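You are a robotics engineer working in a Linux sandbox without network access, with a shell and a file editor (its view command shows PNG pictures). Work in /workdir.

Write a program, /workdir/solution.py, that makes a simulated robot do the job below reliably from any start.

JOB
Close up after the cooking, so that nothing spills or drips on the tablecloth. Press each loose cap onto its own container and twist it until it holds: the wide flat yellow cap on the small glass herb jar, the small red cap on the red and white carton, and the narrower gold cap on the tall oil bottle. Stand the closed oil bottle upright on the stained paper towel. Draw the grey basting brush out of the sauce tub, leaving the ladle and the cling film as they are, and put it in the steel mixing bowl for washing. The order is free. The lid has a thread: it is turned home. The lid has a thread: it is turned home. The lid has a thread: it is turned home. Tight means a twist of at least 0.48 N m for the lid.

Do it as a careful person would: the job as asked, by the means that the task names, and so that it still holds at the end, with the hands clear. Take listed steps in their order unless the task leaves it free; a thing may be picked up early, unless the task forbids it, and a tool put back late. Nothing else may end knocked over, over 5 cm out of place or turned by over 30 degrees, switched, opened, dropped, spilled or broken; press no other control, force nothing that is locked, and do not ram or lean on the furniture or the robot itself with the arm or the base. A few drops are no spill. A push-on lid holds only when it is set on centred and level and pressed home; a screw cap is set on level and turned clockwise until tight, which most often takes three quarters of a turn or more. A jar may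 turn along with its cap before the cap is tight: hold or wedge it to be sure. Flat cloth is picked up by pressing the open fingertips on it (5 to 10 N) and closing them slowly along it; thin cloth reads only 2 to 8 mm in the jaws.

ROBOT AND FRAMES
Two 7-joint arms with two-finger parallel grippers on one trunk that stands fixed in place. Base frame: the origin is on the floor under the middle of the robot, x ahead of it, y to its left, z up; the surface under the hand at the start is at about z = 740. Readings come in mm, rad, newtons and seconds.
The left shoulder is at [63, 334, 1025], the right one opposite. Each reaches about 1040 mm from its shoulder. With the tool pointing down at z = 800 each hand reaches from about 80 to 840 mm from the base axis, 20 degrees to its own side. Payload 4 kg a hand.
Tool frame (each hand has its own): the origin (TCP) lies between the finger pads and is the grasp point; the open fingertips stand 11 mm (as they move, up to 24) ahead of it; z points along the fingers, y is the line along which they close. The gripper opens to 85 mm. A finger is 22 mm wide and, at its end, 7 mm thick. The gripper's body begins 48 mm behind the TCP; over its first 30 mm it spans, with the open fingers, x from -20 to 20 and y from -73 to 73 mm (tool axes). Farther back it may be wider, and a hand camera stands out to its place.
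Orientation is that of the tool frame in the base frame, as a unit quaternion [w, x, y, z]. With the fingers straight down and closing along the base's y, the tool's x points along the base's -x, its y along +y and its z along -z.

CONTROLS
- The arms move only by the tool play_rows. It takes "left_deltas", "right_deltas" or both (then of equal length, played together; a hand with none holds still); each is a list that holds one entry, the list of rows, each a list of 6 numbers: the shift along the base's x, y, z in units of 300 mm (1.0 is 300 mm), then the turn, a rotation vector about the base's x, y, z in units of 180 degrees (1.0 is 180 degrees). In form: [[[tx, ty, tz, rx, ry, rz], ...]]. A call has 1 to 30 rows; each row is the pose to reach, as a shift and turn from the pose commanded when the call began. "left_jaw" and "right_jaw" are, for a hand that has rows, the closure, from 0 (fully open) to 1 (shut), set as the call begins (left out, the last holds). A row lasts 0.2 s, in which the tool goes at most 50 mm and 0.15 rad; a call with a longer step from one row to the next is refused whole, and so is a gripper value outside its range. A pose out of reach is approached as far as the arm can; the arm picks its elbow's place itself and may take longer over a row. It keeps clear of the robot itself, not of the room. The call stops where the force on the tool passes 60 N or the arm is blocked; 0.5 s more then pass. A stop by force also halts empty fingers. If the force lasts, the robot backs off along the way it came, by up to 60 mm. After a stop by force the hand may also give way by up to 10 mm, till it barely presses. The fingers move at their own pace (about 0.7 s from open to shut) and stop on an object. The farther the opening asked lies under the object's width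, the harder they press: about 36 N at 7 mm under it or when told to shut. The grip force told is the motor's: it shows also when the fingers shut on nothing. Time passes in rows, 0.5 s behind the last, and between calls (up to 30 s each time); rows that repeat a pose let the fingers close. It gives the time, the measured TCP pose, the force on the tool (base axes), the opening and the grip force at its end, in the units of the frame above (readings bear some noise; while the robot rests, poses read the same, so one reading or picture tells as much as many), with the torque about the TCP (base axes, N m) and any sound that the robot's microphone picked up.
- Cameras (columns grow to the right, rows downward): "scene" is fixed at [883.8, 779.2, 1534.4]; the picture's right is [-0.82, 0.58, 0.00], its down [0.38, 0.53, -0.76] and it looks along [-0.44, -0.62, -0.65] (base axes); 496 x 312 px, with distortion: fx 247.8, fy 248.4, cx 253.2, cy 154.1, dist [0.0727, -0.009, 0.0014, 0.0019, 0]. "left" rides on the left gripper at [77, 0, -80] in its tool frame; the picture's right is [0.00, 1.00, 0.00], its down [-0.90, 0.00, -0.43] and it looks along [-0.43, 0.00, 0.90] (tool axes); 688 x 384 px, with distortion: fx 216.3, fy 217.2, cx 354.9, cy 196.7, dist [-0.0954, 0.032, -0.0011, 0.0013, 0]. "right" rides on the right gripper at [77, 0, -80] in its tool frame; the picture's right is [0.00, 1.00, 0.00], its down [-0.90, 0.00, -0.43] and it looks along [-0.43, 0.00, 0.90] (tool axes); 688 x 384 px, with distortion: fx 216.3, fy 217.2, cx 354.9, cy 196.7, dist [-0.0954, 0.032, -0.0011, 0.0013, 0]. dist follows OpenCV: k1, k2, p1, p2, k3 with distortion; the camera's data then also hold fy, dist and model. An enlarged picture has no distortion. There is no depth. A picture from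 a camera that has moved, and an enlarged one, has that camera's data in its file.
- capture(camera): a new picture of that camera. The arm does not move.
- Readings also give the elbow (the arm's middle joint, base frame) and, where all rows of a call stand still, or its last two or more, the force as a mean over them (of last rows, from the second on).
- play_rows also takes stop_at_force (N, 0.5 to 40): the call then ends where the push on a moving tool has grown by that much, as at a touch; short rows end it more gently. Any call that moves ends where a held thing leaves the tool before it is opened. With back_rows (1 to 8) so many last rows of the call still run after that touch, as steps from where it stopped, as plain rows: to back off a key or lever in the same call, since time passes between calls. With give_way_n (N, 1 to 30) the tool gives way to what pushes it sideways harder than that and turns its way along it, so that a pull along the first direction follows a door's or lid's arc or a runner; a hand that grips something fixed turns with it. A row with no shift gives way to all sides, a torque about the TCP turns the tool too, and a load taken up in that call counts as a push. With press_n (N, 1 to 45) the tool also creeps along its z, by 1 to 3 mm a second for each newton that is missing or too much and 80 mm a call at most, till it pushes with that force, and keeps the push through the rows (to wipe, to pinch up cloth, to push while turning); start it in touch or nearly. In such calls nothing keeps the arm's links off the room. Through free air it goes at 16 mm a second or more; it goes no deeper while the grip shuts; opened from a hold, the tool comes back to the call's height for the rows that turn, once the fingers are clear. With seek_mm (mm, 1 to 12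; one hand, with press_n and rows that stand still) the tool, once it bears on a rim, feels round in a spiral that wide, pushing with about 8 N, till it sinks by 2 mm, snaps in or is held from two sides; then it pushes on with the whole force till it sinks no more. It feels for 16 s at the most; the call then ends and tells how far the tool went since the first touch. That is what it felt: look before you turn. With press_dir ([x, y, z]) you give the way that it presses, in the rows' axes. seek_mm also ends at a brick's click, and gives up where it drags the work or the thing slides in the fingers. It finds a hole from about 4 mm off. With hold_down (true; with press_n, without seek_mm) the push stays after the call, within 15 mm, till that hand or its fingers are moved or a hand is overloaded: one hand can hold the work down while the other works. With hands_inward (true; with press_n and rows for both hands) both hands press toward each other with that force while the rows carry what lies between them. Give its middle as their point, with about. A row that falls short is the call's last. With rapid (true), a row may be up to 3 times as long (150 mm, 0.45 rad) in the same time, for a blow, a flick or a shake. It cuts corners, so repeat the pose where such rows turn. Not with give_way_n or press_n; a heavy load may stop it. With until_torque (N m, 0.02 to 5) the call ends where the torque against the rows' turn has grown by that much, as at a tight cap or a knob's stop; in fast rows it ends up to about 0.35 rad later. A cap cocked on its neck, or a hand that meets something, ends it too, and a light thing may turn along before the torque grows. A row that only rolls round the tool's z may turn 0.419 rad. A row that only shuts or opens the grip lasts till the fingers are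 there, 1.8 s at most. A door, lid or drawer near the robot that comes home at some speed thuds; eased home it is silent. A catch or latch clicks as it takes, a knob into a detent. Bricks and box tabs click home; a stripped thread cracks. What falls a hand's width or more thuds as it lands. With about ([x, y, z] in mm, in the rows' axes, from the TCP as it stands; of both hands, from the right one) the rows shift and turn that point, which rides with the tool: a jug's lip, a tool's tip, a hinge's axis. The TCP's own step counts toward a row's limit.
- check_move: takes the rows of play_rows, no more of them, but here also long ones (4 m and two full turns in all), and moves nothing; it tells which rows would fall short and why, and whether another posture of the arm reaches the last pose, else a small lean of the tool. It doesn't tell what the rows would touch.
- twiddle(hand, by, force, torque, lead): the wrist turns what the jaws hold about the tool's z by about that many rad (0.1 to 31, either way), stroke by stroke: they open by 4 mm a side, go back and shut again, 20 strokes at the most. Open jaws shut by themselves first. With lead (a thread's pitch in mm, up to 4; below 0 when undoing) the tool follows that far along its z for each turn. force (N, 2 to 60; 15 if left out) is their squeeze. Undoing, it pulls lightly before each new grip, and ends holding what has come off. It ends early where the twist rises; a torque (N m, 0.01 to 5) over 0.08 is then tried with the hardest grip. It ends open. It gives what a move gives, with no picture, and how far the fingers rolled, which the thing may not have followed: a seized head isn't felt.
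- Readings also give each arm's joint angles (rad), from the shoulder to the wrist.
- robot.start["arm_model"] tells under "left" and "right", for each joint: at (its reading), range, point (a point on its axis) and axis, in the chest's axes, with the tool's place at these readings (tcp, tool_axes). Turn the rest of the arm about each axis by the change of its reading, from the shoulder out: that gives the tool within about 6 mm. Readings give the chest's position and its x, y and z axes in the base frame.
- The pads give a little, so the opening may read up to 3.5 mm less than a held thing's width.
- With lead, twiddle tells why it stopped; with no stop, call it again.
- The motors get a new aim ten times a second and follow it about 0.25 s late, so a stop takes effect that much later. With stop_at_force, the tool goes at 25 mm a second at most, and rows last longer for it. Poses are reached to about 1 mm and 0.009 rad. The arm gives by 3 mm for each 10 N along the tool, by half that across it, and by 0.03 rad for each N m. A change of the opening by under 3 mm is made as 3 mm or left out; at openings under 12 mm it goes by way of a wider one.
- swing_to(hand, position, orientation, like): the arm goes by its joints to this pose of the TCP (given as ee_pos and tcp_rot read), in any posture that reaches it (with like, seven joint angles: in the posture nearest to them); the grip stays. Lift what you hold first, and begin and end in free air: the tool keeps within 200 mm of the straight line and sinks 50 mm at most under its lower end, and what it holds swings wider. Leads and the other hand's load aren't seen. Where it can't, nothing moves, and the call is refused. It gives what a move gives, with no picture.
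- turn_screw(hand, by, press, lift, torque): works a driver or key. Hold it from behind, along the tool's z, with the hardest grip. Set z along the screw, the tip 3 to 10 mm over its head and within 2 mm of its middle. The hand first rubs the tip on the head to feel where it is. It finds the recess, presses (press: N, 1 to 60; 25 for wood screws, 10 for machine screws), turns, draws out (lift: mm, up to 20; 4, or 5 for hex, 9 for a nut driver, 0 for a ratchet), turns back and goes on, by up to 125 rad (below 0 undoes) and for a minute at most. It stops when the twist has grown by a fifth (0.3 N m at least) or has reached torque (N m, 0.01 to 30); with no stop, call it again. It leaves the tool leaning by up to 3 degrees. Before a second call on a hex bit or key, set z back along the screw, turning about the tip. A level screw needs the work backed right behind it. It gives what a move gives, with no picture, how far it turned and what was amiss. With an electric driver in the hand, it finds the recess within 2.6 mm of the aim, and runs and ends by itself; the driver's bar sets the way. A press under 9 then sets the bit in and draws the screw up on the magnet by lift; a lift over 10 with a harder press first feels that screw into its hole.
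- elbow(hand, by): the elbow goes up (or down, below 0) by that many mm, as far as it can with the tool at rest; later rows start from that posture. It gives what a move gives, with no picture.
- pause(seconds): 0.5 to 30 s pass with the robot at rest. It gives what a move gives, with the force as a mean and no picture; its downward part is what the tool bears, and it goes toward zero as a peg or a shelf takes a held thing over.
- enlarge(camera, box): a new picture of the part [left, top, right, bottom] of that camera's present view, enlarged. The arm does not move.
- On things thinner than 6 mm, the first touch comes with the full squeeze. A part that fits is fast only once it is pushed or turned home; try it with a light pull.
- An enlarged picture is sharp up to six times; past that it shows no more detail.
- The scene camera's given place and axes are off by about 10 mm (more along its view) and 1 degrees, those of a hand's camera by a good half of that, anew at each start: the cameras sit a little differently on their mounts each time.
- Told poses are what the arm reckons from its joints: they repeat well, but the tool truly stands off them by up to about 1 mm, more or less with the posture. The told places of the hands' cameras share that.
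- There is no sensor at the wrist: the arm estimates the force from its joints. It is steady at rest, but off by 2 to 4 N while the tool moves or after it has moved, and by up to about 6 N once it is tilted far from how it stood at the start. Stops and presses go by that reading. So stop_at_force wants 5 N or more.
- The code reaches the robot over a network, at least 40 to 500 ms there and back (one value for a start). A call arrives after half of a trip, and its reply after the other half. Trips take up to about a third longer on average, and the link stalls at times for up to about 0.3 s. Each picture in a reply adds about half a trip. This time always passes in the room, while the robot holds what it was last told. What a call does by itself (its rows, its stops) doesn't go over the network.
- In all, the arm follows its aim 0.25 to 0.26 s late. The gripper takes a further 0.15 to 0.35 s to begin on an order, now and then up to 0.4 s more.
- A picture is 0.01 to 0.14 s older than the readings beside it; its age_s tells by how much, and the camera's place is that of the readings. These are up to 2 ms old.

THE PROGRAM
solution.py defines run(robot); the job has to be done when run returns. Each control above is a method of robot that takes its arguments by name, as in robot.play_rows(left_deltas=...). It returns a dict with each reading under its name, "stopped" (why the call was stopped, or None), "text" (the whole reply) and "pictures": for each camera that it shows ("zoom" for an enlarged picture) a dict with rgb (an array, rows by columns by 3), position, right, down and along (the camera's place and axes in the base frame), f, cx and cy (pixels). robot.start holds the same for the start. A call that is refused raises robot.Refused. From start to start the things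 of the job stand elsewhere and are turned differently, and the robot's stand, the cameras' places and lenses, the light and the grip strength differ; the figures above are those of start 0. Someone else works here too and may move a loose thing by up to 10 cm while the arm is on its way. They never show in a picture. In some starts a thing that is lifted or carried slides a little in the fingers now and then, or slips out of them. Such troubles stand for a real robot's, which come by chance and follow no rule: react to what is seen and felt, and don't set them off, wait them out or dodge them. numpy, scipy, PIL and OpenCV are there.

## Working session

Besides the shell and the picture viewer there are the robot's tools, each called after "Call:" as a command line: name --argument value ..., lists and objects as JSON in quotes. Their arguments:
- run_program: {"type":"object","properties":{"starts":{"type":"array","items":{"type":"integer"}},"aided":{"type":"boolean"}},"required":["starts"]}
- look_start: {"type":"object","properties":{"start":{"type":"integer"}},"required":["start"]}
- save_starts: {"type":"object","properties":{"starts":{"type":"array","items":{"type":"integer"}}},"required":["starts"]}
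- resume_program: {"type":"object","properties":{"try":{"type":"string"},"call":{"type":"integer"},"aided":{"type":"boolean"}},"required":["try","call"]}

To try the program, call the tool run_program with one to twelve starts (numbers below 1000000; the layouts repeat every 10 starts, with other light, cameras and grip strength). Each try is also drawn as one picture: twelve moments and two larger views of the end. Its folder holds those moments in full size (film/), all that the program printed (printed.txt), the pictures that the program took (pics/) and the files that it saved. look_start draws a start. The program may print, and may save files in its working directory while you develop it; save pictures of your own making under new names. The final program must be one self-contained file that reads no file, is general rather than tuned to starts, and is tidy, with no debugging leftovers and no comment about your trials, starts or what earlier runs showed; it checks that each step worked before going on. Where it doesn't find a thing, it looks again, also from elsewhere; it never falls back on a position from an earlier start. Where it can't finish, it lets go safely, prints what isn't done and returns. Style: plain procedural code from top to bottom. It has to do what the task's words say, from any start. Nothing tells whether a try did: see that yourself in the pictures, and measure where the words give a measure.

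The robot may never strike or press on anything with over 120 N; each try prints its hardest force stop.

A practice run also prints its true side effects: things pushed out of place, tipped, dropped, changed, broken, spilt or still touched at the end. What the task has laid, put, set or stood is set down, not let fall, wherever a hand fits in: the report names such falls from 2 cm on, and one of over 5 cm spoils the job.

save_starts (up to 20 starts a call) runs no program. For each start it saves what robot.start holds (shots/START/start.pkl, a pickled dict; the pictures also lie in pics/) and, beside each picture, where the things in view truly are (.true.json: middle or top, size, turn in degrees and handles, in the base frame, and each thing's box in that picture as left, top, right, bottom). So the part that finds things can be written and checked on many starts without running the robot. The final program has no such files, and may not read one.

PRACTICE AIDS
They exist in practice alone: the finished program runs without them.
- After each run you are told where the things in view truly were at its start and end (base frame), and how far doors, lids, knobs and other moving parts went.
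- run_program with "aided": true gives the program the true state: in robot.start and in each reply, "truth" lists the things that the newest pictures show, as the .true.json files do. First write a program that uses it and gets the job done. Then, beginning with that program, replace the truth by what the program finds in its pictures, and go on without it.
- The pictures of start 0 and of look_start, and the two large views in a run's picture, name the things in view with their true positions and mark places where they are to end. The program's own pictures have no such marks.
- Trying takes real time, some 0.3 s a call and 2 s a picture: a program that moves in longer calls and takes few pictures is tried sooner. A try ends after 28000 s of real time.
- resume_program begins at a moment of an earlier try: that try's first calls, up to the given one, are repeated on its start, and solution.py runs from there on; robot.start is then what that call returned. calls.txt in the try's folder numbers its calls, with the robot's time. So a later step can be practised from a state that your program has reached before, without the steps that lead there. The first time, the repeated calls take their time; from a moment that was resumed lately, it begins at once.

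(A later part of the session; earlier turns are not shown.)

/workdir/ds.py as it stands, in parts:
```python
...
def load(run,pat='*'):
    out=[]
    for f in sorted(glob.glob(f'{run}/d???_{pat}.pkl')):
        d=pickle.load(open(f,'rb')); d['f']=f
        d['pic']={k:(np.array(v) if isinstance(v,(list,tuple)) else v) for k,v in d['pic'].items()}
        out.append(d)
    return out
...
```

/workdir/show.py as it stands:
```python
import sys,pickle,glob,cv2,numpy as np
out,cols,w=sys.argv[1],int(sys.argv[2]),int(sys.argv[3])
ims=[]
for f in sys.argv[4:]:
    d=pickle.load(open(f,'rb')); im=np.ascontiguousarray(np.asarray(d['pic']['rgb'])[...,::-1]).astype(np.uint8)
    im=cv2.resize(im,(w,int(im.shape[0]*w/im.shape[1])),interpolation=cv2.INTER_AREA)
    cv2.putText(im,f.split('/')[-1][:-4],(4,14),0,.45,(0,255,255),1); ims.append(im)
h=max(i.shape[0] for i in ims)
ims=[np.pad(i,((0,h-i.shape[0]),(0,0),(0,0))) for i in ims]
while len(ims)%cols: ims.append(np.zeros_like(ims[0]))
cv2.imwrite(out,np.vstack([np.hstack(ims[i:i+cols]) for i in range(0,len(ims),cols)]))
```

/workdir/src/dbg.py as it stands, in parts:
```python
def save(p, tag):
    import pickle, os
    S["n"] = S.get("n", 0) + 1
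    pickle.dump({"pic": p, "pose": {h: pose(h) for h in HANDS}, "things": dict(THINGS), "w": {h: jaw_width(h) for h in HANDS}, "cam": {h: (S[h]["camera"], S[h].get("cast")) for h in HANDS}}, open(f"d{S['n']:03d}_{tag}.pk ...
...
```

Call:
run_program --starts '[41,43,46,49]'

```text
start 41: the program ran to its end; ended at 939 s after 507 calls; force stops 0; side effects: basting brush was dropped, not set down; basting brush was let fall 20 cm into its place; picture: runs/017_start41/film.png
truly, at the start (base frame, mm): spice jar middle [368.0, -206.0, 790.0], turned -68.0 degrees; passata carton middle [519.0, -216.0, 806.0], turned -134.0 degrees; olive oil bottle middle [508.0, -356.0, 884.0], turned -141.0 degrees; stained paper towel middle [458.0, 188.0, 741.0], its own corners [[333.0, 73.0, 740.0], [583.0, 75.0, 741.0], [582.0, 303.0, 740.0], [330.0, 301.0, 740.0]], 100% lying open; basting brush middle [739.0, 393.0, 837.0], turned -11.0 degrees; steel mixing bowl middle [419.0, -608.0, 795.0], turned -101.0 degrees
truly, at the end (base frame, mm): spice jar middle [365.0, -204.0, 790.0], turned -67.0 degrees; passata carton middle [519.0, -216.0, 806.0], turned -136.0 degrees; olive oil bottle middle [453.0, 188.0, 885.0], turned 179.0 degrees; stained paper towel middle [463.0, 184.0, 741.0], its own corners [[342.0, 65.0, 740.0], [591.0, 75.0, 741.0], [584.0, 303.0, 740.0], [332.0, 293.0, 740.0]], 100% lying open; basting brush middle [373.0, -287.0, 755.0], turned -119.0 degrees; steel mixing bowl middle [419.0, -608.0, 795.0], turned -101.0 degrees; lid middle [453.0, 188.0, 1022.0], turned 82.0 degrees; cast-iron skillet middle [460.0, 520.0, 783.0], turned 73.0 degrees; bacon rasher middle [447.0, 486.0, 765.0]; bacon rasher middle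 [461.0, 525.0, 764.0]; bacon rasher middle [418.0, 450.0, 765.0]; bacon rasher middle [430.0, 407.0, 764.0]; bacon rasher middle [500.0, 425.0, 765.0]; round wooden board middle [445.0, 458.0, 748.0], turned 20.0 degrees; cling film middle [637.0, 361.0, 817.0], turned -7.0 degrees
Looking again: right hand: stopped in row 14 (right hand): the held thing left the tool; the commanded pose is now the measured one.
Looking again: the brush is no longer where it was.
Looking again: the brush is no longer where it was.
Looking again: the brush is no longer where it was.
Looking again: the brush is no longer where it was.
The cap of the jar is tight: 0.82 N m after 4.6 rad.
The cap of the carton is tight: 0.81 N m after 4.9 rad.
The cap of the bottle is tight: 0.69 N m after 5.2 rad.
Looking again: no room to hold the bottle.
Looking again: no room to hold the bottle.
Looking again: no room to hold the bottle.
Not done: the brush is not in the bowl.

start 43: the program ran to its end; ended at 824 s after 476 calls; force stops 0; side effects: herb jar tipped; herb jar was pushed out of place; picture: runs/017_start43/film.png
truly, at the start (base frame, mm): spice jar middle [248.0, -180.0, 790.0], turned -1.0 degrees; passata carton middle [390.0, -132.0, 806.0], turned -89.0 degrees; olive oil bottle middle [268.0, -439.0, 884.0], turned -24.0 degrees; stained paper towel middle [358.0, 188.0, 741.0], its own corners [[233.0, 73.0, 740.0], [483.0, 75.0, 741.0], [482.0, 303.0, 740.0], [230.0, 301.0, 740.0]], 100% lying open; basting brush middle [639.0, 393.0, 837.0], turned -11.0 degrees; steel mixing bowl middle [348.0, -651.0, 795.0], turned -174.0 degrees; lid middle [330.0, -30.0, 749.0], turned 0.0 degrees; lid middle [330.0, -130.0, 745.0], turned 0.0 degrees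; clean paper towel middle [378.0, 155.0, 740.0], its own corners [[264.0, 40.0, 740.0], [492.0, 40.0, 740.0], [492.0, 270.0, 740.0], [264.0, 270.0, 740.0]], 100% lying open; lid middle [330.0, -250.0, 750.0], turned 0.0 degrees; piece of mozzarella middle [594.0, -75.0, 754.0], turned 167.0 degrees; piece of mozzarella middle [573.0, -141.0, 754.0], turned 114.0 degrees
truly, at the end (base frame, mm): spice jar middle [218.0, -134.0, 761.0], turned 45.0 degrees; passata carton middle [390.0, -131.0, 806.0], turned -90.0 degrees; olive oil bottle middle [348.0, 183.0, 885.0], turned 1.0 degrees; stained paper towel middle [359.0, 187.0, 741.0], its own corners [[236.0, 71.0, 740.0], [485.0, 76.0, 741.0], [483.0, 304.0, 740.0], [231.0, 299.0, 740.0]], 100% lying open; basting brush middle [381.0, -708.0, 828.0], turned -61.0 degrees; steel mixing bowl middle [348.0, -651.0, 795.0], turned -174.0 degrees; lid middle [348.0, 183.0, 1022.0], turned 161.0 degrees; cling film middle [537.0, 361.0, 817.0], turned -7.0 degrees; cast-iron skillet middle [360.0, 520.0, 783.0], turned 73.0 degrees; bacon rasher middle [361.0, 525.0, 764.0]; bacon rasher middle [347.0, 486.0, 765.0]; bacon rasher middle [400.0, 425.0, 765.0]; bacon rasher middle [318.0, 450.0, 765.0]; bacon rasher middle [330.0, 407.0, 764.0]; round wooden board middle [345.0, 458.0, 748.0], turned 20.0 degrees
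truly, parts that move: kitchen scale tare button slides from 0 (shut) to 2 (open) mm: -0 at the start, -0 to -0 on the way, -0 at the end
Looking again: the yellow cap is not in the fingers.
Looking again: the jar is no longer where it was.
Looking again: the jar is no longer where it was.
Looking again: the jar is no longer where it was.
Looking again: the jar is no longer where it was.
The cap of the carton is tight: 0.86 N m after 4.7 rad.
The cap of the bottle is tight: 0.75 N m after 4.9 rad.
Not done: the jar is not closed.

start 46: the program ran to its end; ended at 849 s after 460 calls; force stops 0; side effects: none; picture: runs/017_start46/film.png
truly, at the start (base frame, mm): spice jar middle [388.0, -91.0, 790.0], turned -69.0 degrees; passata carton middle [271.0, -173.0, 806.0], turned -79.0 degrees; olive oil bottle middle [334.0, -276.0, 884.0], turned 14.0 degrees; stained paper towel middle [358.0, 238.0, 741.0], its own corners [[233.0, 123.0, 740.0], [483.0, 125.0, 741.0], [482.0, 353.0, 740.0], [230.0, 351.0, 740.0]], 100% lying open; basting brush middle [639.0, 443.0, 837.0], turned -11.0 degrees; steel mixing bowl middle [353.0, -538.0, 795.0], turned 180.0 degrees; lid middle [330.0, 20.0, 749.0], turned 0.0 degrees; piece of mozzarella middle [594.0, -25.0, 754.0], turned 167.0 degrees; glass bowl middle [583.0, 221.0, 783.0], turned 0.0 degrees; piece of mozzarella middle [573.0, -91.0, 754.0], turned 114.0 degrees
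truly, at the end (base frame, mm): spice jar middle [387.0, -90.0, 790.0], turned -75.0 degrees; passata carton middle [272.0, -173.0, 806.0], turned -79.0 degrees; olive oil bottle middle [357.0, 232.0, 885.0], turned -39.0 degrees; stained paper towel middle [361.0, 235.0, 741.0], its own corners [[238.0, 118.0, 740.0], [487.0, 124.0, 741.0], [485.0, 352.0, 740.0], [233.0, 346.0, 740.0]], 100% lying open; basting brush middle [385.0, -594.0, 827.0], turned -61.0 degrees; steel mixing bowl middle [353.0, -538.0, 795.0], turned 180.0 degrees; lid middle [357.0, 232.0, 1022.0], turned 108.0 degrees; cling film middle [537.0, 411.0, 817.0], turned -7.0 degrees; cast-iron skillet middle [360.0, 570.0, 783.0], turned 73.0 degrees; bacon rasher middle [400.0, 475.0, 765.0]; bacon rasher middle [347.0, 536.0, 765.0]; bacon rasher middle [361.0, 575.0, 764.0]; bacon rasher middle [318.0, 500.0, 765.0]; bacon rasher middle [330.0, 457.0, 764.0]; round wooden board middle [345.0, 508.0, 748.0], turned 20.0 degrees
The cap of the jar is tight: 0.81 N m after 4.7 rad.
The cap of the carton is tight: 0.86 N m after 4.8 rad.
The cap of the bottle is tight: 0.82 N m after 4.9 rad.
Done.

start 49: the program ran to its end; ended at 245 s after 108 calls; force stops 0; side effects: none; picture: runs/017_start49/film.png
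truly, at the start (base frame, mm): spice jar middle [378.0, -140.0, 790.0], turned 41.0 degrees; passata carton middle [460.0, -140.0, 806.0], turned 0.0 degrees; olive oil bottle middle [377.0, -314.0, 884.0], turned 20.0 degrees; stained paper towel middle [408.0, 238.0, 741.0], its own corners [[283.0, 123.0, 740.0], [533.0, 125.0, 741.0], [532.0, 353.0, 740.0], [280.0, 351.0, 740.0]], 100% lying open; basting brush middle [689.0, 443.0, 837.0], turned -11.0 degrees; steel mixing bowl middle [397.0, -516.0, 795.0], turned -83.0 degrees; lid middle [380.0, 20.0, 749.0], turned 0.0 degrees; lid middle [380.0, -200.0, 750.0], turned 0.0 degrees; lid middle [380.0, -80.0, 745.0], turned 0.0 degrees; clean paper towel middle [428.0, 205.0, 740.0], its own corners [[314.0, 90.0, 740.0], [542.0, 90.0, 740.0], [542.0, 320.0, 740.0], [314.0, 320.0, 740.0]], 100% lying open
truly, at the end (base frame, mm): spice jar middle [378.0, -140.0, 790.0], turned 41.0 degrees; passata carton middle [460.0, -140.0, 806.0], turned 0.0 degrees; olive oil bottle middle [377.0, -314.0, 884.0], turned 20.0 degrees; stained paper towel middle [405.0, 245.0, 742.0], its own corners [[276.0, 135.0, 740.0], [526.0, 127.0, 741.0], [534.0, 355.0, 743.0], [284.0, 363.0, 740.0]], 100% lying open; basting brush middle [337.0, 219.0, 749.0], turned -141.0 degrees; steel mixing bowl middle [397.0, -516.0, 795.0], turned -83.0 degrees; cast-iron skillet middle [410.0, 570.0, 783.0], turned 73.0 degrees; cling film middle [587.0, 411.0, 817.0], turned -7.0 degrees; bacon rasher middle [397.0, 536.0, 765.0]; bacon rasher middle [368.0, 500.0, 765.0]; bacon rasher middle [411.0, 575.0, 764.0]; bacon rasher middle [450.0, 475.0, 765.0]; bacon rasher middle [380.0, 457.0, 764.0]; round wooden board middle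 [395.0, 508.0, 748.0], turned 20.0 degrees
Looking again: the brush is not in the fingers.
Looking again: the left hand cannot reach [ 380.  290. 1180.].
Looking again: the left hand cannot reach [ 380.  290. 1180.].
Looking again: the left hand cannot reach [ 380.  290. 1180.].
Looking again: the left hand cannot reach [ 380.  290. 1180.].
Looking again: the left hand cannot reach [ 380.  290. 1180.].
Looking again: the left hand cannot reach [ 380.  290. 1180.].
Looking again: the left hand cannot reach [ 380.  290. 1180.].
Looking again: the left hand cannot reach [ 380.  290. 1180.].
Looking again: the left hand cannot reach [ 380.  290. 1180.].
Looking again: the left hand cannot reach [ 380.  290. 1180.].
Looking again: the left hand cannot reach [ 380.  290. 1180.].
Looking again: the left hand cannot reach [ 380.  290. 1180.].
Looking again: the left hand cannot reach [ 380.  290. 1180.].
Looking again: the left hand cannot reach [ 380.  290. 1180.].
Looking again: the left hand cannot reach [ 380.  290. 1180.].
Looking again: the left hand cannot reach [ 380.  290. 1180.].
Looking again: the left hand cannot reach [ 380.  290. 1180.].
Looking again: the left hand cannot reach [ 380.  290. 1180.].
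Looking again: the left hand cannot reach [ 380.  290. 1180.].
Looking again: the left hand cannot reach [ 380.  290. 1180.].
Looking again: the left hand cannot reach [ 380.  290. 1180.].
Looking again: the left hand cannot reach [ 380.  290. 1180.].
Looking again: the left hand cannot reach [ 380.  290. 1180.].
Looking again: the left hand cannot reach [ 380.  290. 1180.].
Looking again: the left hand cannot reach [ 380.  290. 1180.].
Looking again: the left hand cannot reach [ 380.  290. 1180.].
Looking again: the left hand cannot reach [ 380.  290. 1180.].
Looking again: the left hand cannot reach [ 380.  290. 1180.].
Looking again: the left hand cannot reach [ 380.  290. 1180.].
Not done: the brush is not in the bowl; the jar is not closed; the carton is not closed; the bottle is not closed; the bottle is not on the towel.
```

```bash
cd /workdir; for s in 41; do echo == $s; grep -vE " go |  off |find (bottle|carton|jar|bowl|yellow|gold|red)|twist" runs/017_start$s/notes.txt | cut -c1-190; done
```

```text
== 41
36.5 #5c16 towel 318.0 [453. 190.   0.] 0.39
65.2 #9c28 calibrated left [-1.5100e+00 -1.7350e+00 -1.5191e+01 -2.0000e-03  3.0000e-03  1.0000e-03] 0.15
93.6 #13c42 calibrated right [ 1.786e+00  4.705e+00  3.046e+00  2.000e-03 -4.000e-03 -2.000e-03] 0.12
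93.6 #13c42 towel 316.0 [451. 190.   0.] 0.38
117.3 #18c55 towel 316.0 [450. 190.   0.] 0.38
119.9 #19c57 examine bottle [ 507.2 -356.5    0. ] [0.86, 0.13]
124.5 #20c60 examine carton [ 519.1 -216.3    0. ] [0.75, 0.3]
127.2 #21c62 examine jar [ 368.  -206.2    0. ] [0.76, 0.17]
133.7 #22c65 examine bowl [ 419.9 -607.8    0. ] [0.67]
140.6 #23c68 examine yellow cap [430.2 -30.2   0. ] [0.88]
144.1 #24c70 examine gold cap [ 430.3 -250.1    0. ] [0.94]
147.6 #25c72 examine red cap [ 430.1 -130.     0. ] [0.91]
147.6 #25c72 STEP the brush is not in the bowl
154.6 #26c75 examine bowl [ 420.4 -608.5    0. ] [0.68]
154.6 #26c75 in bowl 0.0
154.6 #26c75 find brush [692.  402.8   6. ] 105 0.54
164.6 #28c81 brush [690.95 404.46   6.11] 106.5 0.71
177.0 #28c88 took brush l [690.8, 404.0, 863.4] F [-0.8, -0.5, 0.3] Tz 0.03 0.08 w 29.7 37.8  
180.0 #28c90 lifted brush l [690.6, 404.1, 993.5] F [-1.0, 0.4, -1.9] Tz 0.05 0.14 w 29.7 38.2  
180.0 #28c90 lay [430.20209569 179.97407832 752.        ] -2.4
189.0 #28c93 lowered l [430.4, 180.4, 773.4] F [-1.4, 1.2, 1.8] Tz 0.03 0.15 w 29.7 37.9 stopped in row 10 (left hand): the force on the tool changed by as muc 
210.3 #30c102 brush [430.12 180.42  -2.4 ] 18.0 0.69
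221.9 #30c108 took brush r [426.2, 176.5, 774.3] F [1.2, -0.3, -1.1] Tz 0.08 0.01 w 25.9 37.4  
225.1 #30c110 lifted brush r [425.5, 176.1, 904.4] F [-0.7, -0.2, -2.4] Tz -0.08 0.0 w 25.1 37.4  
228.5 #30c111 HEARD call 111 ['heard: thud', 'stopped in row 14 (right hand): the held thing left the tool; the commanded pose is now the measured one']
228.5 #30c111 TROUBLE right hand: stopped in row 14 (right hand): the held thing left the tool; the commanded pose is now the measured one
251.7 #35c126 towel 316.0 [453. 187.   0.] 0.37
251.7 #35c126 STEP the brush is not in the bowl
260.9 #36c129 examine bowl [ 419.8 -607.8    0. ] [0.69]
260.9 #36c129 in bowl 0.0
260.9 #36c129 find brush [ 395.7 -242.6    4.5] 45 0.28
274.7 #38c136 brush [ 398.07 -243.89    4.21] 31.5 0.33
274.7 #38c136 TROUBLE the brush is no longer where it was
301.3 #43c151 towel 316.0 [454. 187.   0.] 0.38
301.3 #43c151 STEP the brush is not in the bowl
310.5 #44c154 examine bowl [ 420.  -607.7    0. ] [0.69]
310.5 #44c154 in bowl 0.0
310.5 #44c154 find brush [ 395.5 -243.9    4.5] 45 0.28
321.6 #46c160 brush [ 397.92 -243.9     4.22] 30.0 0.34
321.6 #46c160 TROUBLE the brush is no longer where it was
346.2 #51c174 towel 316.0 [453. 187.   0.] 0.38
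346.2 #51c174 STEP the brush is not in the bowl
355.4 #52c177 examine bowl [ 419.7 -607.6    0. ] [0.7]
355.4 #52c177 in bowl 0.0
355.4 #52c177 find brush [ 396.3 -243.7    4.5] 45 0.26
366.6 #54c183 brush [ 398.82 -244.02    4.22] 31.5 0.34
366.6 #54c183 TROUBLE the brush is no longer where it was
390.9 #59c197 towel 316.0 [453. 187.   0.] 0.38
390.9 #59c197 STEP the brush is not in the bowl
399.7 #60c200 examine bowl [ 420.1 -607.8    0. ] [0.7]
399.7 #60c200 in bowl 0.0
399.7 #60c200 find brush [ 396.4 -243.5    4.5] 45 0.28
410.9 #62c206 brush [ 398.87 -244.01    4.22] 31.5 0.33
410.9 #62c206 TROUBLE the brush is no longer where it was
435.2 #67c220 towel 316.0 [453. 187.   0.] 0.38
435.2 #67c220 STEP the jar is not closed
439.1 #68c222 examine yellow cap [430.3 -30.    0. ] [0.88]
450.3 #68c230 took yellow cap r [430.7, -30.2, 766.5] F [-0.8, 0.5, -0.4] Tz 0.12 -0.02 w 38.9 37.2  
453.9 #69c233 examine jar [ 366.  -204.1    0. ] [0.76, 0.17]
453.9 #70c234 in hand yellow cap [1.15 0.97]
453.9 #70c234 hold jar az-90 dip17 up z47 w43 st1.2 used 0.0 yaw 2.16
456.9 #71c236 in hand yellow cap [1.03 0.91]
464.8 #71c241 touch 11.1 r [365.8, -204.5, 855.1] F [0.1, 0.2, 1.3] Tz 0.02 -0.11 w 38.9 37.8 stopped in row 10 (right hand): the force on the tool changed by as mu 
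464.8 #72c242 in hand yellow cap [1.03 0.95]
490.0 #72c254 took jar l [365.7, -196.9, 786.7] F [-1.9, 2.1, 0.2] Tz -0.01 0.18 w 42.4 37.1  
491.5 #72c255 press 11.2 r [366.2, -204.5, 855.0] F [0.3, 0.1, 8.9] Tz -0.01 0.24 w 38.9 38.0  
500.4 #72c260 took yellow cap r [365.9, -204.4, 853.9] F [0.2, 0.1, -2.7] Tz -0.15 0.12 w 38.9 36.9  
511.1 #72c265 took yellow cap r [366.1, -204.4, 854.9] F [0.9, 0.2, -0.6] Tz -0.03 0.06 w 38.9 37.6  
520.1 #72c270 took yellow cap r [366.0, -204.2, 854.1] F [0.0, -0.5, -0.4] Tz 0.01 0.17 w 38.3 36.9  
537.3 #73c280 examine jar [ 365.8 -204.3    0. ] [0.02, 0.93]
574.7 #78c299 towel 316.0 [453. 187.   0.] 0.38
574.7 #78c299 STEP the carton is not closed
581.4 #79c302 examine red cap [ 430.4 -130.2    0. ] [0.93]
589.8 #79c307 took red cap r [430.4, -130.7, 766.3] F [0.5, -0.5, -0.7] Tz 0.07 -0.17 w 27.3 37.9  
593.0 #80c310 examine carton [ 519.2 -216.3    0. ] [0.74, 0.3]
593.0 #81c311 in hand red cap [1.23 0.9 ]
593.0 #81c311 hold carton az-44 dip6 up z70 w75 st2.4 used 1.2 yaw -2.31
596.1 #82c313 in hand red cap [1.26 0.78]
603.6 #82c318 touch 4.6 r [519.3, -215.9, 894.7] F [-0.7, 0.5, -0.4] Tz -0.06 -0.22 w 27.3 37.5 stopped in row 8 (right hand): the force on the tool changed by as muc 
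603.6 #83c319 in hand red cap [2.03 0.78]
629.6 #83c332 took carton l [519.4, -216.2, 810.7] F [-0.6, 0.9, 1.2] Tz 0.01 -0.35 w 73.2 14.2  
631.1 #83c333 press 4.5 r [519.5, -215.0, 894.8] F [-2.7, 0.4, 9.6] Tz 0.01 -0.39 w 27.3 37.8  
641.2 #83c338 took red cap r [519.5, -216.0, 893.6] F [1.1, 1.5, -1.9] Tz 0.08 -0.29 w 26.7 38.0  
653.0 #83c343 took red cap r [519.3, -216.2, 894.6] F [0.3, 0.4, 0.1] Tz -0.05 -0.18 w 27.3 37.3  
673.6 #84c357 examine carton [ 520.  -216.1    0. ] [0.17, 0.99]
707.7 #89c374 towel 316.0 [453. 187.   0.] 0.38
707.7 #89c374 STEP the bottle is not closed
711.5 #90c376 examine gold cap [ 430.3 -250.     0. ] [0.92]
724.1 #90c384 took gold cap r [430.7, -250.4, 767.1] F [0.0, 0.0, -1.9] Tz -0.12 0.03 w 32.1 37.8  
729.1 #91c387 examine bottle [ 507.5 -356.7    0. ] [0.96, 0.02]
729.1 #92c388 in hand gold cap [1.13 0.88]
729.1 #92c388 hold bottle az-50 dip17 up z177 w62 st2.4 used 1.1 yaw -3.06
731.7 #93c390 in hand gold cap [1.05 0.83]
738.9 #93c395 touch 1.6 r [507.4, -356.4, 1053.3] F [-0.7, -0.1, -0.6] Tz 0.05 0.13 w 32.1 37.8 stopped in row 6 (right hand): the force on the tool changed by as muc 
738.9 #94c396 in hand gold cap [1.12 0.87]
756.9 #94c404 took bottle l [505.5, -353.9, 917.4] F [-2.7, 1.7, -0.2] Tz 0.01 -0.05 w 61.6 37.3  
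758.4 #94c405 press 1.7 r [507.9, -356.3, 1053.2] F [-3.5, -0.3, 11.1] Tz -0.03 -0.04 w 32.1 37.6  
760.9 #94c406 seek 14.8 r [509.1, -356.5, 1040.1] F [0.5, 1.2, -0.5] Tz -0.06 -0.4 w 32.1 37.4 stopped in row 2 (right hand): it sank and bears again, or is held fro ['the right tool went si
770.9 #94c411 took gold cap r [509.0, -356.0, 1040.4] F [-0.9, -0.3, -2.0] Tz -0.14 -0.23 w 32.4 37.6  
784.3 #94c416 took gold cap r [509.0, -356.5, 1040.9] F [-1.7, 1.5, -2.0] Tz -0.03 -0.22 w 32.4 37.9  
808.6 #95c435 examine bottle [ 508.1 -356.3    0. ] [0.22, 0.93]
813.0 #95c437 lifted bottle 32 l [506.4, -352.6, 949.5] F [-2.1, 1.4, -7.2] Tz -0.01 -0.27 w 61.6 37.5  
820.5 #95c439 carried bottle l [452.6, 189.6, 950.6] F [-2.0, 1.8, -6.7] Tz -0.11 0.11 w 61.6 38.1  
823.6 #95c441 lowered l [453.5, 189.8, 925.2] F [-2.3, 1.5, -3.4] Tz -0.11 0.21 w 61.6 37.7 stopped in row 7 (left hand): the force on the tool changed by as much 
841.9 #96c449 examine bottle [453.  188.5   0. ] [0.25, 0.92]
863.3 #101c462 towel 316.0 [444. -43.   0.] 0.23
863.3 #101c462 STEP the bottle is not on the towel
866.9 #102c464 examine bottle [452.9 188.8   0. ] [0.25, 0.9]
866.9 #102c464 TROUBLE no room to hold the bottle
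888.9 #107c477 towel 316.0 [444. -42.   0.] 0.23
888.9 #107c477 STEP the bottle is not on the towel
892.4 #108c479 examine bottle [453.2 188.8   0. ] [0.26, 0.91]
892.4 #108c479 TROUBLE no room to hold the bottle
914.5 #113c492 towel 316.0 [444. -44.   0.] 0.23
914.5 #113c492 STEP the bottle is not on the towel
917.9 #114c494 examine bottle [453.  188.8   0. ] [0.27, 0.91]
917.9 #114c494 TROUBLE no room to hold the bottle
939.0 #119c507 towel 316.0 [455. 183.   0.] 0.23
```

View /workdir/runs/017_start41/film.png

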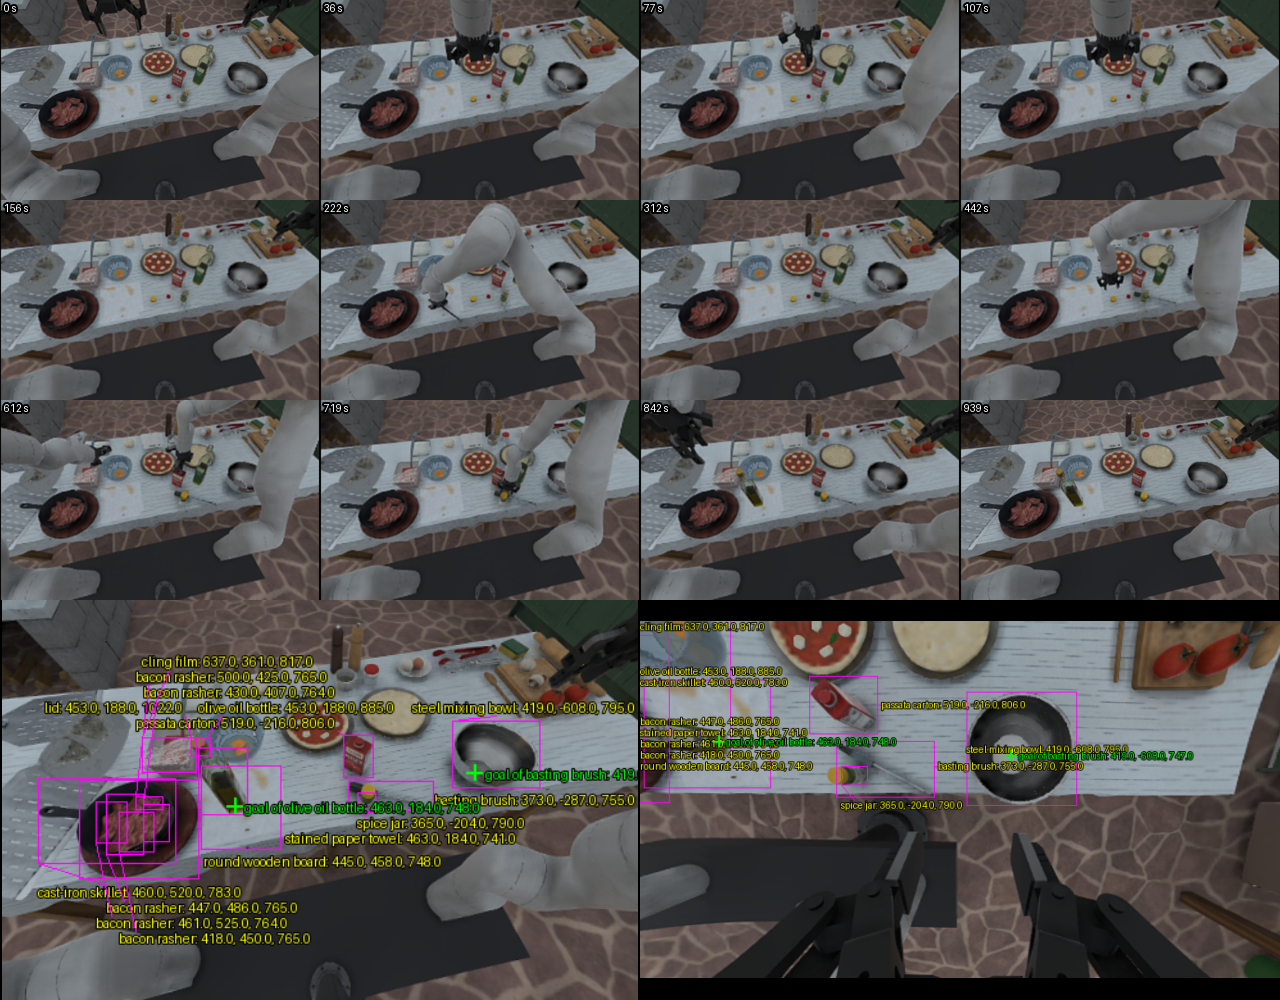

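```bash
cd /workdir && for s in 43 49; do echo == $s; grep -vE " go |  off |find (bottle|carton|bowl|yellow|gold|red)|twist|cannot reach|in hand" runs/017_start$s/notes.txt | cut -c1-170 | head -62; done; grep -h "brush" runs/017_start46/notes.txt runs/016_start42/notes.txt | cut -c1-140
```

```text
== 43
32.8 #5c17 towel 226.0 [355. 171.   0.] 0.42
32.8 #5c17 find jar [ 252. -184.    0.] 0.71
58.5 #9c29 calibrated left [-3.757e+00 -3.260e-01  1.201e+00 -2.000e-03 -9.000e-03 -4.000e-03] 0.18
82.9 #13c42 calibrated right [ 4.7980e+00  1.3800e+00 -1.3545e+01 -1.5000e-02 -4.0000e-03 -1.0000e-03] 0.38
82.9 #13c42 towel 214.0 [349. 182.   0.] 0.41
105.0 #18c56 towel 214.0 [349. 183.   0.] 0.41
106.8 #19c58 examine bottle [ 269.2 -441.2    0. ] [0.82, 0.01]
114.1 #20c61 examine carton [ 390.4 -132.9    0. ] [0.71, 0.3]
114.1 #20c61 find jar [ 243. -188.    0.] 0.79
116.3 #21c63 examine jar [ 248.4 -181.2    0. ] [0.86, 0.12]
117.6 #22c65 examine jar [ 248.8 -181.     0. ] [0.82, 0.11]
126.4 #23c68 examine bowl [ 349.2 -651.6    0. ] [0.78]
141.7 #24c74 examine yellow cap [330.4 -30.9   0. ] [0.89]
144.4 #25c76 examine gold cap [ 330.4 -251.1    0. ] [0.94]
147.1 #26c78 examine red cap [ 330.4 -131.     0. ] [0.93]
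147.1 #26c78 STEP the brush is not in the bowl
158.1 #27c82 examine bowl [ 349.4 -652.4    0. ] [0.73]
158.1 #27c82 in bowl 0.0
158.1 #27c82 find brush [589.3 401.5   6. ] 105 0.52
168.3 #29c89 brush [591.89 403.67   6.11] 106.5 0.7
180.0 #29c97 took brush l [591.7, 403.8, 864.2] F [1.3, 1.5, 2.1] Tz -0.17 -0.02 w 28.8 37.0  
182.9 #29c99 lifted brush l [591.0, 404.0, 993.3] F [0.1, -0.3, -1.2] Tz -0.16 -0.04 w 28.8 35.9  
182.9 #29c99 lay [328.89836379 172.91976021 752.        ] -2.4
193.8 #29c103 lowered l [328.7, 172.3, 774.3] F [-1.4, -0.2, 3.0] Tz -0.14 -0.03 w 28.8 36.4 stopped in row 10 (left hand): the force on the tool changed by as muc 
213.6 #31c113 brush [330.11 171.6   -2.4 ] 16.5 0.73
223.5 #31c118 took brush r [325.8, 167.9, 772.7] F [0.1, -1.1, 1.7] Tz -0.05 0.03 w 27.7 37.0  
226.2 #31c120 lifted brush r [325.2, 167.9, 902.3] F [1.3, -1.7, -0.4] Tz 0.0 0.03 w 27.7 36.7  
238.9 #32c124 examine bowl [ 348.3 -650.8    0. ] [0.63]
238.9 #32c124 lay [ 359.25382455 -669.85301249  802.        ] -1.0471975511965976
246.3 #32c127 lowered r [357.2, -665.8, 822.9] F [0.1, 0.1, 2.0] Tz -0.09 0.13 w 27.2 37.2 stopped in row 10 (right hand): the force on the tool changed by as mu 
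251.6 #33c131 examine bowl [ 348.2 -651.4    0. ] [0.71]
251.6 #33c131 in bowl 1.0
272.2 #38c144 towel 214.0 [350. 183.   0.] 0.41
272.2 #38c144 find jar [ 243. -185.    0.] 0.84
272.2 #38c144 STEP the jar is not closed
275.9 #39c146 examine yellow cap [330.5 -30.8   0. ] [0.89]
285.6 #39c154 took yellow cap r [329.7, -31.1, 766.4] F [1.0, -2.5, -0.3] Tz -0.07 0.13 w 39.2 36.5  
292.7 #40c158 examine jar [ 248.5 -180.7    0. ] [0.82, 0.04]
292.7 #41c159 hold jar az-105 dip17 up z47 w43 st1.6 used 0.3 yaw -1.32
299.4 #42c164 touch 0.2 r [248.5, -180.9, 866.0] F [-0.5, 0.0, -0.3] Tz -0.17 0.05 w 39.2 36.2 stopped in row 5 (right hand): the force on the tool changed by as muc 
321.4 #43c176 took jar l [251.0, -174.0, 788.0] F [-3.2, 1.8, 4.4] Tz -0.18 0.29 w 41.7 37.4  
322.8 #43c177 press 7.2 r [248.4, -180.8, 859.0] F [1.6, -0.7, 0.9] Tz -0.08 0.26 w 39.2 36.2  
335.3 #43c182 took yellow cap r [248.9, -181.4, 853.1] F [0.7, -2.3, 0.0] Tz 0.21 0.21 w 40.9 36.8  
345.3 #43c187 took yellow cap r [248.7, -180.8, 853.3] F [0.2, -1.6, 0.7] Tz -0.02 0.27 w 0.0 29.8  
345.3 #43c187 TROUBLE the yellow cap is not in the fingers
383.8 #48c208 towel 214.0 [350. 182.   0.] 0.41
383.8 #48c208 find jar [ 253. -183.    0.] 0.29
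383.8 #48c208 STEP the jar is not closed
390.4 #49c211 examine jar [ 203.8 -136.     0. ] [0.21, 0.21]
390.4 #49c211 TROUBLE the jar is no longer where it was
410.8 #54c224 towel 214.0 [350. 182.   0.] 0.41
410.8 #54c224 find jar [213. -98.   0.] 0.31
419.2 #55c228 examine jar [ 198.2 -111.     0. ] [0.2, 0.22]
419.2 #55c228 find jar [ 254. -185.    0.] 0.3
419.2 #55c228 STEP the jar is not closed
421.0 #56c230 examine jar [ 221.3 -136.4    0. ] [0.21, 0.21]
421.0 #56c230 TROUBLE the jar is no longer where it was
440.4 #61c243 towel 214.0 [350. 182.   0.] 0.41
440.4 #61c243 find jar [ 254. -184.    0.] 0.32
440.4 #61c243 STEP the jar is not closed
447.1 #62c246 examine jar [ 221.2 -136.4    0. ] [0.21, 0.21]
447.1 #62c246 TROUBLE the jar is no longer where it was
== 49
38.6 #5c16 towel 262.0 [402. 246.   0.] 0.37
38.6 #5c16 find jar [ 380. -135.    0.] 0.75
63.7 #9c27 calibrated left [ 2.655e+00  3.295e+00  1.431e+00 -6.000e-03 -2.000e-03 -0.000e+00] 0.16
97.3 #13c41 calibrated right [2.034e+00 1.975e+00 7.823e+00 7.000e-03 2.000e-03 1.000e-03] 0.2
97.3 #13c41 towel 264.0 [399. 240.   0.] 0.38
121.6 #18c53 towel 264.0 [401. 241.   0.] 0.39
127.5 #19c56 examine bottle [ 376.3 -314.     0. ] [1.0, 0.12]
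131.1 #20c58 examine carton [ 460.3 -140.2    0. ] [0.69, 0.3]
131.1 #20c58 find jar [ 379. -137.    0.] 0.8
133.9 #21c60 examine jar [ 377.8 -140.2    0. ] [0.83, 0.15]
138.2 #22c62 examine bowl [ 397.8 -515.8    0. ] [0.7]
144.4 #23c64 examine yellow cap [379.8  19.5   0. ] [0.88]
147.4 #24c66 examine gold cap [ 380.1 -200.4    0. ] [0.93]
150.2 #25c68 examine red cap [380.  -80.3   0. ] [0.93]
150.2 #25c68 STEP the brush is not in the bowl
155.6 #26c70 examine bowl [ 398.1 -515.3    0. ] [0.72]
155.6 #26c70 in bowl 0.0
155.6 #26c70 find brush [641.2 452.6   6. ] 105 0.52
165.1 #28c76 brush [640.96 454.43   6.11] 106.5 0.75
176.6 #28c81 took brush l [640.7, 454.6, 863.7] F [0.9, 0.4, -0.2] Tz -0.11 0.14 w 29.6 45.4  
180.3 #28c83 lifted brush l [641.1, 454.1, 994.4] F [0.1, -0.8, -1.0] Tz -0.11 -0.05 w 29.6 46.3  
180.3 #28c83 lay [380.68012176 230.75639717 752.        ] -2.4
189.9 #28c86 lowered l [380.5, 230.7, 775.0] F [-0.1, -0.8, 0.2] Tz -0.14 -0.07 w 28.0 45.9 stopped in row 9 (left hand): the force on the tool changed by as much 
212.1 #30c95 brush [382.98 232.78  -2.43] 18.0 0.73
228.3 #30c103 HEARD call 103 ['stopped in row 1 (right hand): the held thing left the tool; the commanded pose is now the measured one']
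228.3 #30c103 took brush r [377.6, 232.8, 782.2] F [-2.2, -1.6, 1.0] Tz -0.18 0.01 w 0.0 34.0 stopped in row 1 (right hand): the held thing left the tool; the comma 
228.3 #30c103 TROUBLE the brush is not in the fingers
146.9 #25c72 STEP the brush is not in the bowl
156.6 #26c76 find brush [591.3 452.5   6. ] 105 0.54
164.7 #28c82 brush [591.71 454.2    6.11] 105.0 0.7
177.3 #28c90 took brush l [591.4, 454.8, 862.2] F [-0.8, 1.6, -2.7] Tz 0.07 -0.03 w 29.5 36.3  
180.5 #28c92 lifted brush l [591.3, 454.5, 992.6] F [-1.3, 0.7, -1.3] Tz 0.07 -0.15 w 29.5 35.2  
210.5 #30c105 brush [329.6  228.89  -2.4 ] 16.5 0.71
224.2 #30c113 took brush r [325.0, 224.8, 772.9] F [0.0, 0.0, -0.1] Tz -0.09 -0.12 w 26.5 35.6  
227.2 #30c115 lifted brush r [324.7, 224.1, 902.8] F [0.2, -0.5, 0.6] Tz -0.23 -0.11 w 26.5 35.6  
188.6 #42 STEP the brush is not in the bowl
196.8 #43 find brush [641.2 502.    6. ] 105 0.57
211.3 #45 brush [641.71 504.18   6.11] 106.5 0.7
223.7 #45 took brush l [641.4, 503.7, 864.0] F [1.2, 1.1, 2.6] Tz 0.07 0.09 w 28.8 33.7  
226.7 #45 lifted brush l [641.8, 504.3, 993.8] F [0.2, -0.9, -0.6] Tz 0.07 0.13 w 28.8 33.6  
271.1 #47 brush [385.7  268.24  -2.43] 18.0 0.71
283.6 #47 took brush r [381.0, 264.1, 774.3] F [0.8, -0.1, -0.3] Tz 0.15 0.1 w 26.0 33.8  
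286.8 #47 lifted brush r [381.9, 264.5, 904.6] F [2.1, -0.3, -0.1] Tz 0.28 0.11 w 26.0 33.4  
```

```bash
cd /workdir && python3 show.py /tmp/a.png 3 520 runs/017_start41/d027_zoom.pkl runs/017_start41/d029_zoom.pkl runs/017_start41/d030_zoom.pkl runs/017_start41/d037_zoom.pkl runs/017_start41/d038_zoom.pkl runs/017_start49/d030_zoom.pkl; ls runs/017_start49/film runs/017_start43/film
```

```text
runs/017_start43/film:
00_0s.png
01_37s.png
02_66s.png
03_105s.png
04_153s.png
05_191s.png
06_276s.png
07_344s.png
08_478s.png
09_661s.png
10_736s.png
11_824s.png

runs/017_start49/film:
00_0s.png
01_20s.png
02_39s.png
03_54s.png
04_72s.png
05_94s.png
06_113s.png
07_138s.png
08_165s.png
09_185s.png
10_218s.png
11_245s.png
```

View /tmp/a.png

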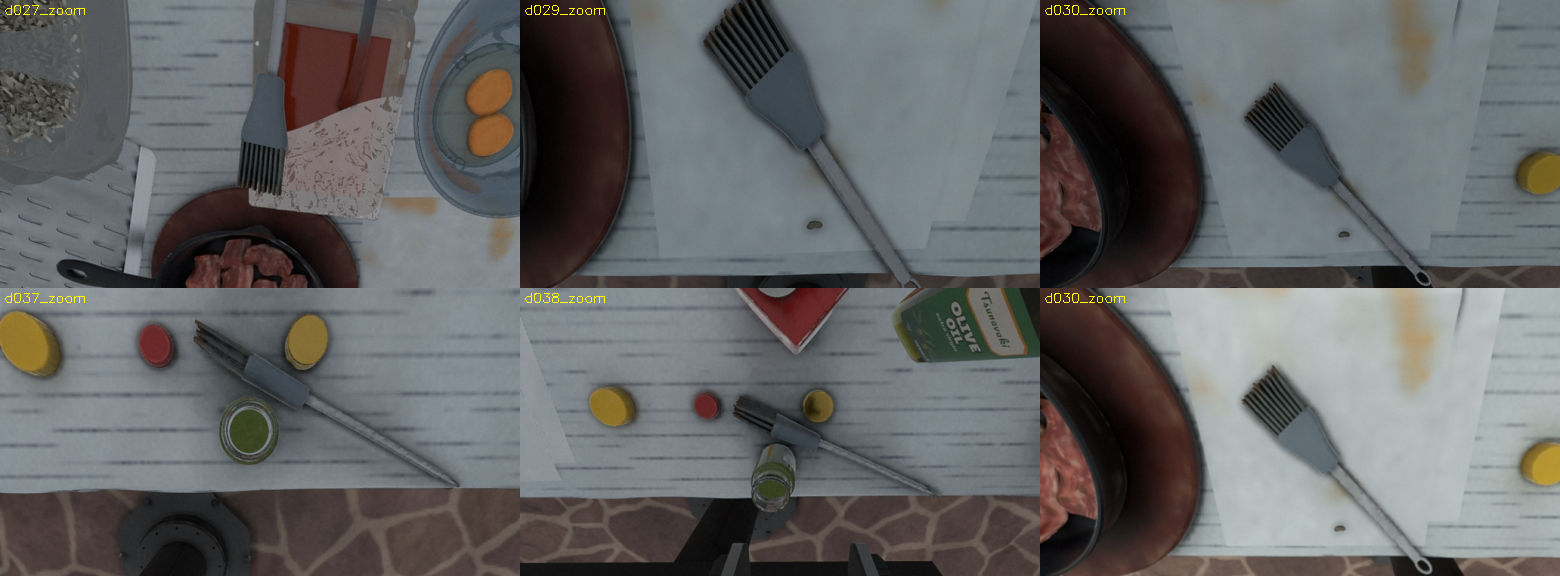

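```bash
cd /workdir && python3 - <<'E'
import json,glob
seen=set()
for f in sorted(glob.glob('shots/0/pics/*.true.json'))+sorted(glob.glob('shots/2/pics/*.true.json')):
    t=json.load(open(f))
    items=t if isinstance(t,list) else t.get('things',t)
    for it in items:
        n=it['name'] if isinstance(it,dict) else it
        if any(k in n for k in ('brush','tub','ladle','film','lid','jar')) and n not in seen:
            seen.add(n); print(f,{k:v for k,v in it.items() if k!='box'})
E
grep -E "twist|press|touch|took" runs/017_start43/notes.txt | sed -n 3,14p | cut -c1-150; python3 show.py /tmp/a.png 3 520 runs/017_start43/d04{0,1,2,3}_zoom.pkl runs/017_start43/d049_zoom.pkl runs/017_start43/d048_wide.pkl; grep "in hand" runs/017_start43/notes.txt | head -3
```

```text
shots/0/pics/000_left.true.json {'name': 'spice jar', 'centre': [244.0, -149.0, 790.0], 'size': [43.0, 43.0, 100.0], 'yaw': -22.0, 'tilt': 0, 'foot_top_z': [740.0, 840.0]}
shots/0/pics/000_left.true.json {'name': 'basting brush', 'centre': [639.0, 443.0, 837.0], 'size': [270.0, 41.0, 18.0], 'yaw': -11.0, 'tilt': 3, 'foot_top_z': [821.0, 853.0]}
shots/0/pics/000_left.true.json {'name': 'lid', 'centre': [330.0, 20.0, 749.0], 'size': [39.0, 39.0, 18.0], 'yaw': 0.0, 'tilt': 0, 'foot_top_z': [740.0, 758.0]}
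285.6 #39c154 took yellow cap r [329.7, -31.1, 766.4] F [1.0, -2.5, -0.3] Tz -0.07 0.13 w 39.2 36.5  
299.4 #42c164 touch 0.2 r [248.5, -180.9, 866.0] F [-0.5, 0.0, -0.3] Tz -0.17 0.05 w 39.2 36.2 stopped in row 5 (right hand): the force on the tool ch
321.4 #43c176 took jar l [251.0, -174.0, 788.0] F [-3.2, 1.8, 4.4] Tz -0.18 0.29 w 41.7 37.4  
322.8 #43c177 press 7.2 r [248.4, -180.8, 859.0] F [1.6, -0.7, 0.9] Tz -0.08 0.26 w 39.2 36.2  
326.1 #43c178 twist 1.35 depth 7.5 felt -0.01 r [248.7, -180.7, 858.7] F [-0.6, -0.9, 1.0] Tz -0.1 0.27 w 39.2 37.1  
335.3 #43c182 took yellow cap r [248.9, -181.4, 853.1] F [0.7, -2.3, 0.0] Tz 0.21 0.21 w 40.9 36.8  
339.7 #43c183 twist 3.02 depth 11.6 felt -0.08 r [248.4, -180.9, 854.6] F [0.5, -2.1, 0.2] Tz -0.1 0.23 w 0.0 21.9  
345.3 #43c187 took yellow cap r [248.7, -180.8, 853.3] F [0.2, -1.6, 0.7] Tz -0.02 0.27 w 0.0 29.8  
519.0 #76c291 took carton r [390.1, -132.6, 853.4] F [-1.1, 0.6, 1.2] Tz -0.13 -0.02 w 45.9 20.7  
538.5 #78c306 took red cap r [330.2, -130.3, 766.1] F [0.8, -1.1, -0.2] Tz -0.06 0.0 w 26.9 37.0  
559.8 #81c319 touch 4.6 r [409.9, -91.9, 894.7] F [0.9, -0.6, -1.1] Tz -0.05 -0.03 w 26.9 36.7 stopped in row 9 (right hand): the force on the tool ch
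574.8 #82c329 took carton l [409.3, -85.8, 831.7] F [-2.9, 1.9, 0.8] Tz -0.08 0.31 w 45.9 21.5  
292.7 #41c159 in hand yellow cap [1.41 0.96]
295.0 #42c161 in hand yellow cap [1.36 0.94]
299.4 #43c165 in hand yellow cap [1.19 0.94]
```

View /tmp/a.png

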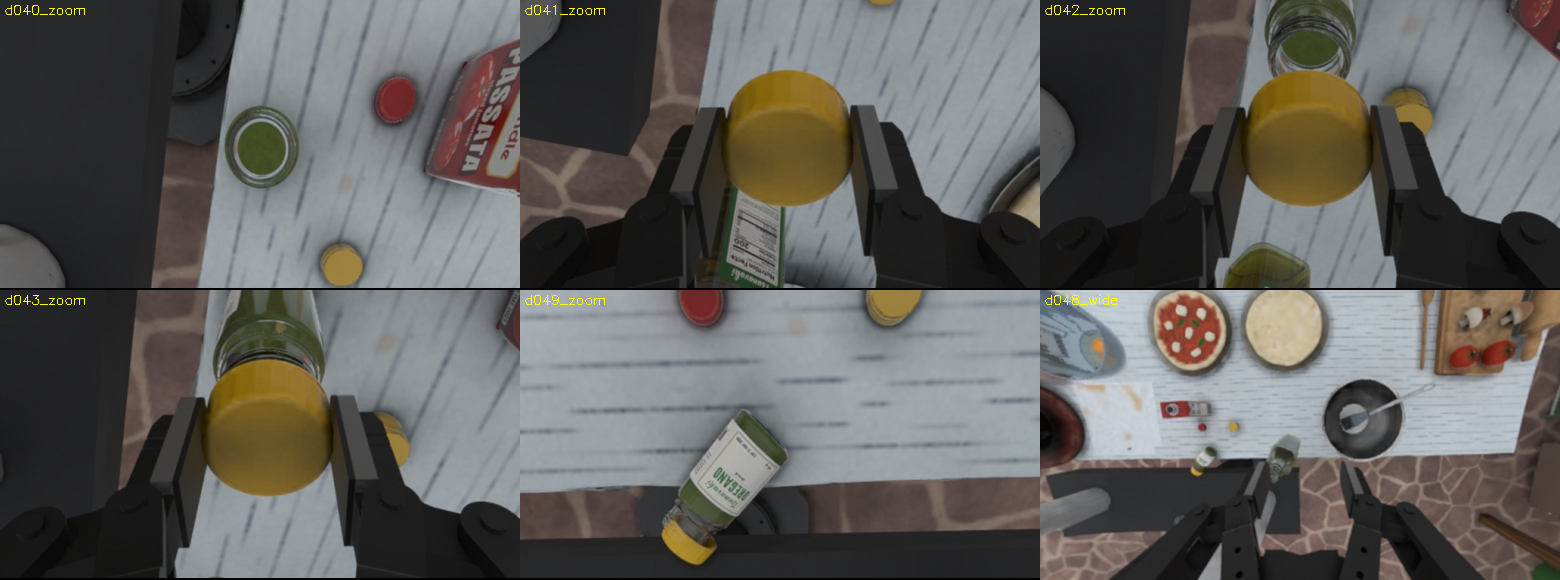

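```bash
cd /workdir && python3 - <<'E'
from PIL import Image
im=Image.open('runs/017_start43/film/07_344s.png'); print(im.size)
im.resize((im.size[0]*2,im.size[1]*2),Image.LANCZOS).save('/tmp/a.png')
E
sed -n 165,192p runs/017_start43/calls.txt | tr '\n' ';'; grep -E "^(29|30|31|32|33|34|35)[0-9]\.[0-9] " runs/017_start43/notes.txt | cut -c1-120
```

```text
(640, 400)
165 299.5 s enlarge;166 300.7 s play_rows;167 303.4 s swing_to;168 305.8 s swing_to;169 308.2 s swing_to;170 310.7 s swing_to;171 313.2 s swing_to;172 315.1 s swing_to;173 315.9 s play_rows;174 318.6 s play_rows;175 319.4 s play_rows;176 321.4 s play_rows;177 322.8 s play_rows;178 326.1 s play_rows;179 327.3 s play_rows;180 329.0 s play_rows;181 329.8 s play_rows;182 335.3 s play_rows;183 339.7 s play_rows;184 341.2 s play_rows;185 343.0 s play_rows;186 343.8 s play_rows;187 345.3 s play_rows;188 346.9 s play_rows;189 348.4 s play_rows;190 349.6 s play_rows;191 350.9 s play_rows;192 352.5 s play_rows;292.7 #39c157   off None [-0.02 -0.   -0.02  0.    0.   -0.   -0.  ]
292.7 #40c158 examine jar [ 248.5 -180.7    0. ] [0.82, 0.04]
292.7 #41c159 in hand yellow cap [1.41 0.96]
292.7 #41c159 hold jar az-105 dip17 up z47 w43 st1.6 used 0.3 yaw -1.32
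292.7 #41c159 go right [ 248. -181.  906.] glide
295.0 #41c160   off None [ 0. -0. -0.  0. -0.  0. -0.]
295.0 #42c161 in hand yellow cap [1.36 0.94]
299.4 #42c164 touch 0.2 r [248.5, -180.9, 866.0] F [-0.5, 0.0, -0.3] Tz -0.17 0.05 w 39.2 36.2 stopped in row 5 (right h
299.4 #43c165 in hand yellow cap [1.19 0.94]
300.7 #43c166 go left [271. -97. 812.] swing
321.4 #43c176 took jar l [251.0, -174.0, 788.0] F [-3.2, 1.8, 4.4] Tz -0.18 0.29 w 41.7 37.4  
322.8 #43c177 press 7.2 r [248.4, -180.8, 859.0] F [1.6, -0.7, 0.9] Tz -0.08 0.26 w 39.2 36.2  
326.1 #43c178 twist 1.35 depth 7.5 felt -0.01 r [248.7, -180.7, 858.7] F [-0.6, -0.9, 1.0] Tz -0.1 0.27 w 39.2 37.1  
335.3 #43c182 took yellow cap r [248.9, -181.4, 853.1] F [0.7, -2.3, 0.0] Tz 0.21 0.21 w 40.9 36.8  
339.7 #43c183 twist 3.02 depth 11.6 felt -0.08 r [248.4, -180.9, 854.6] F [0.5, -2.1, 0.2] Tz -0.1 0.23 w 0.0 21.9  
345.3 #43c187 took yellow cap r [248.7, -180.8, 853.3] F [0.2, -1.6, 0.7] Tz -0.02 0.27 w 0.0 29.8  
345.3 #43c187 TROUBLE the yellow cap is not in the fingers
353.8 #43c193 go left [ 380.  290. 1180.] swing
```

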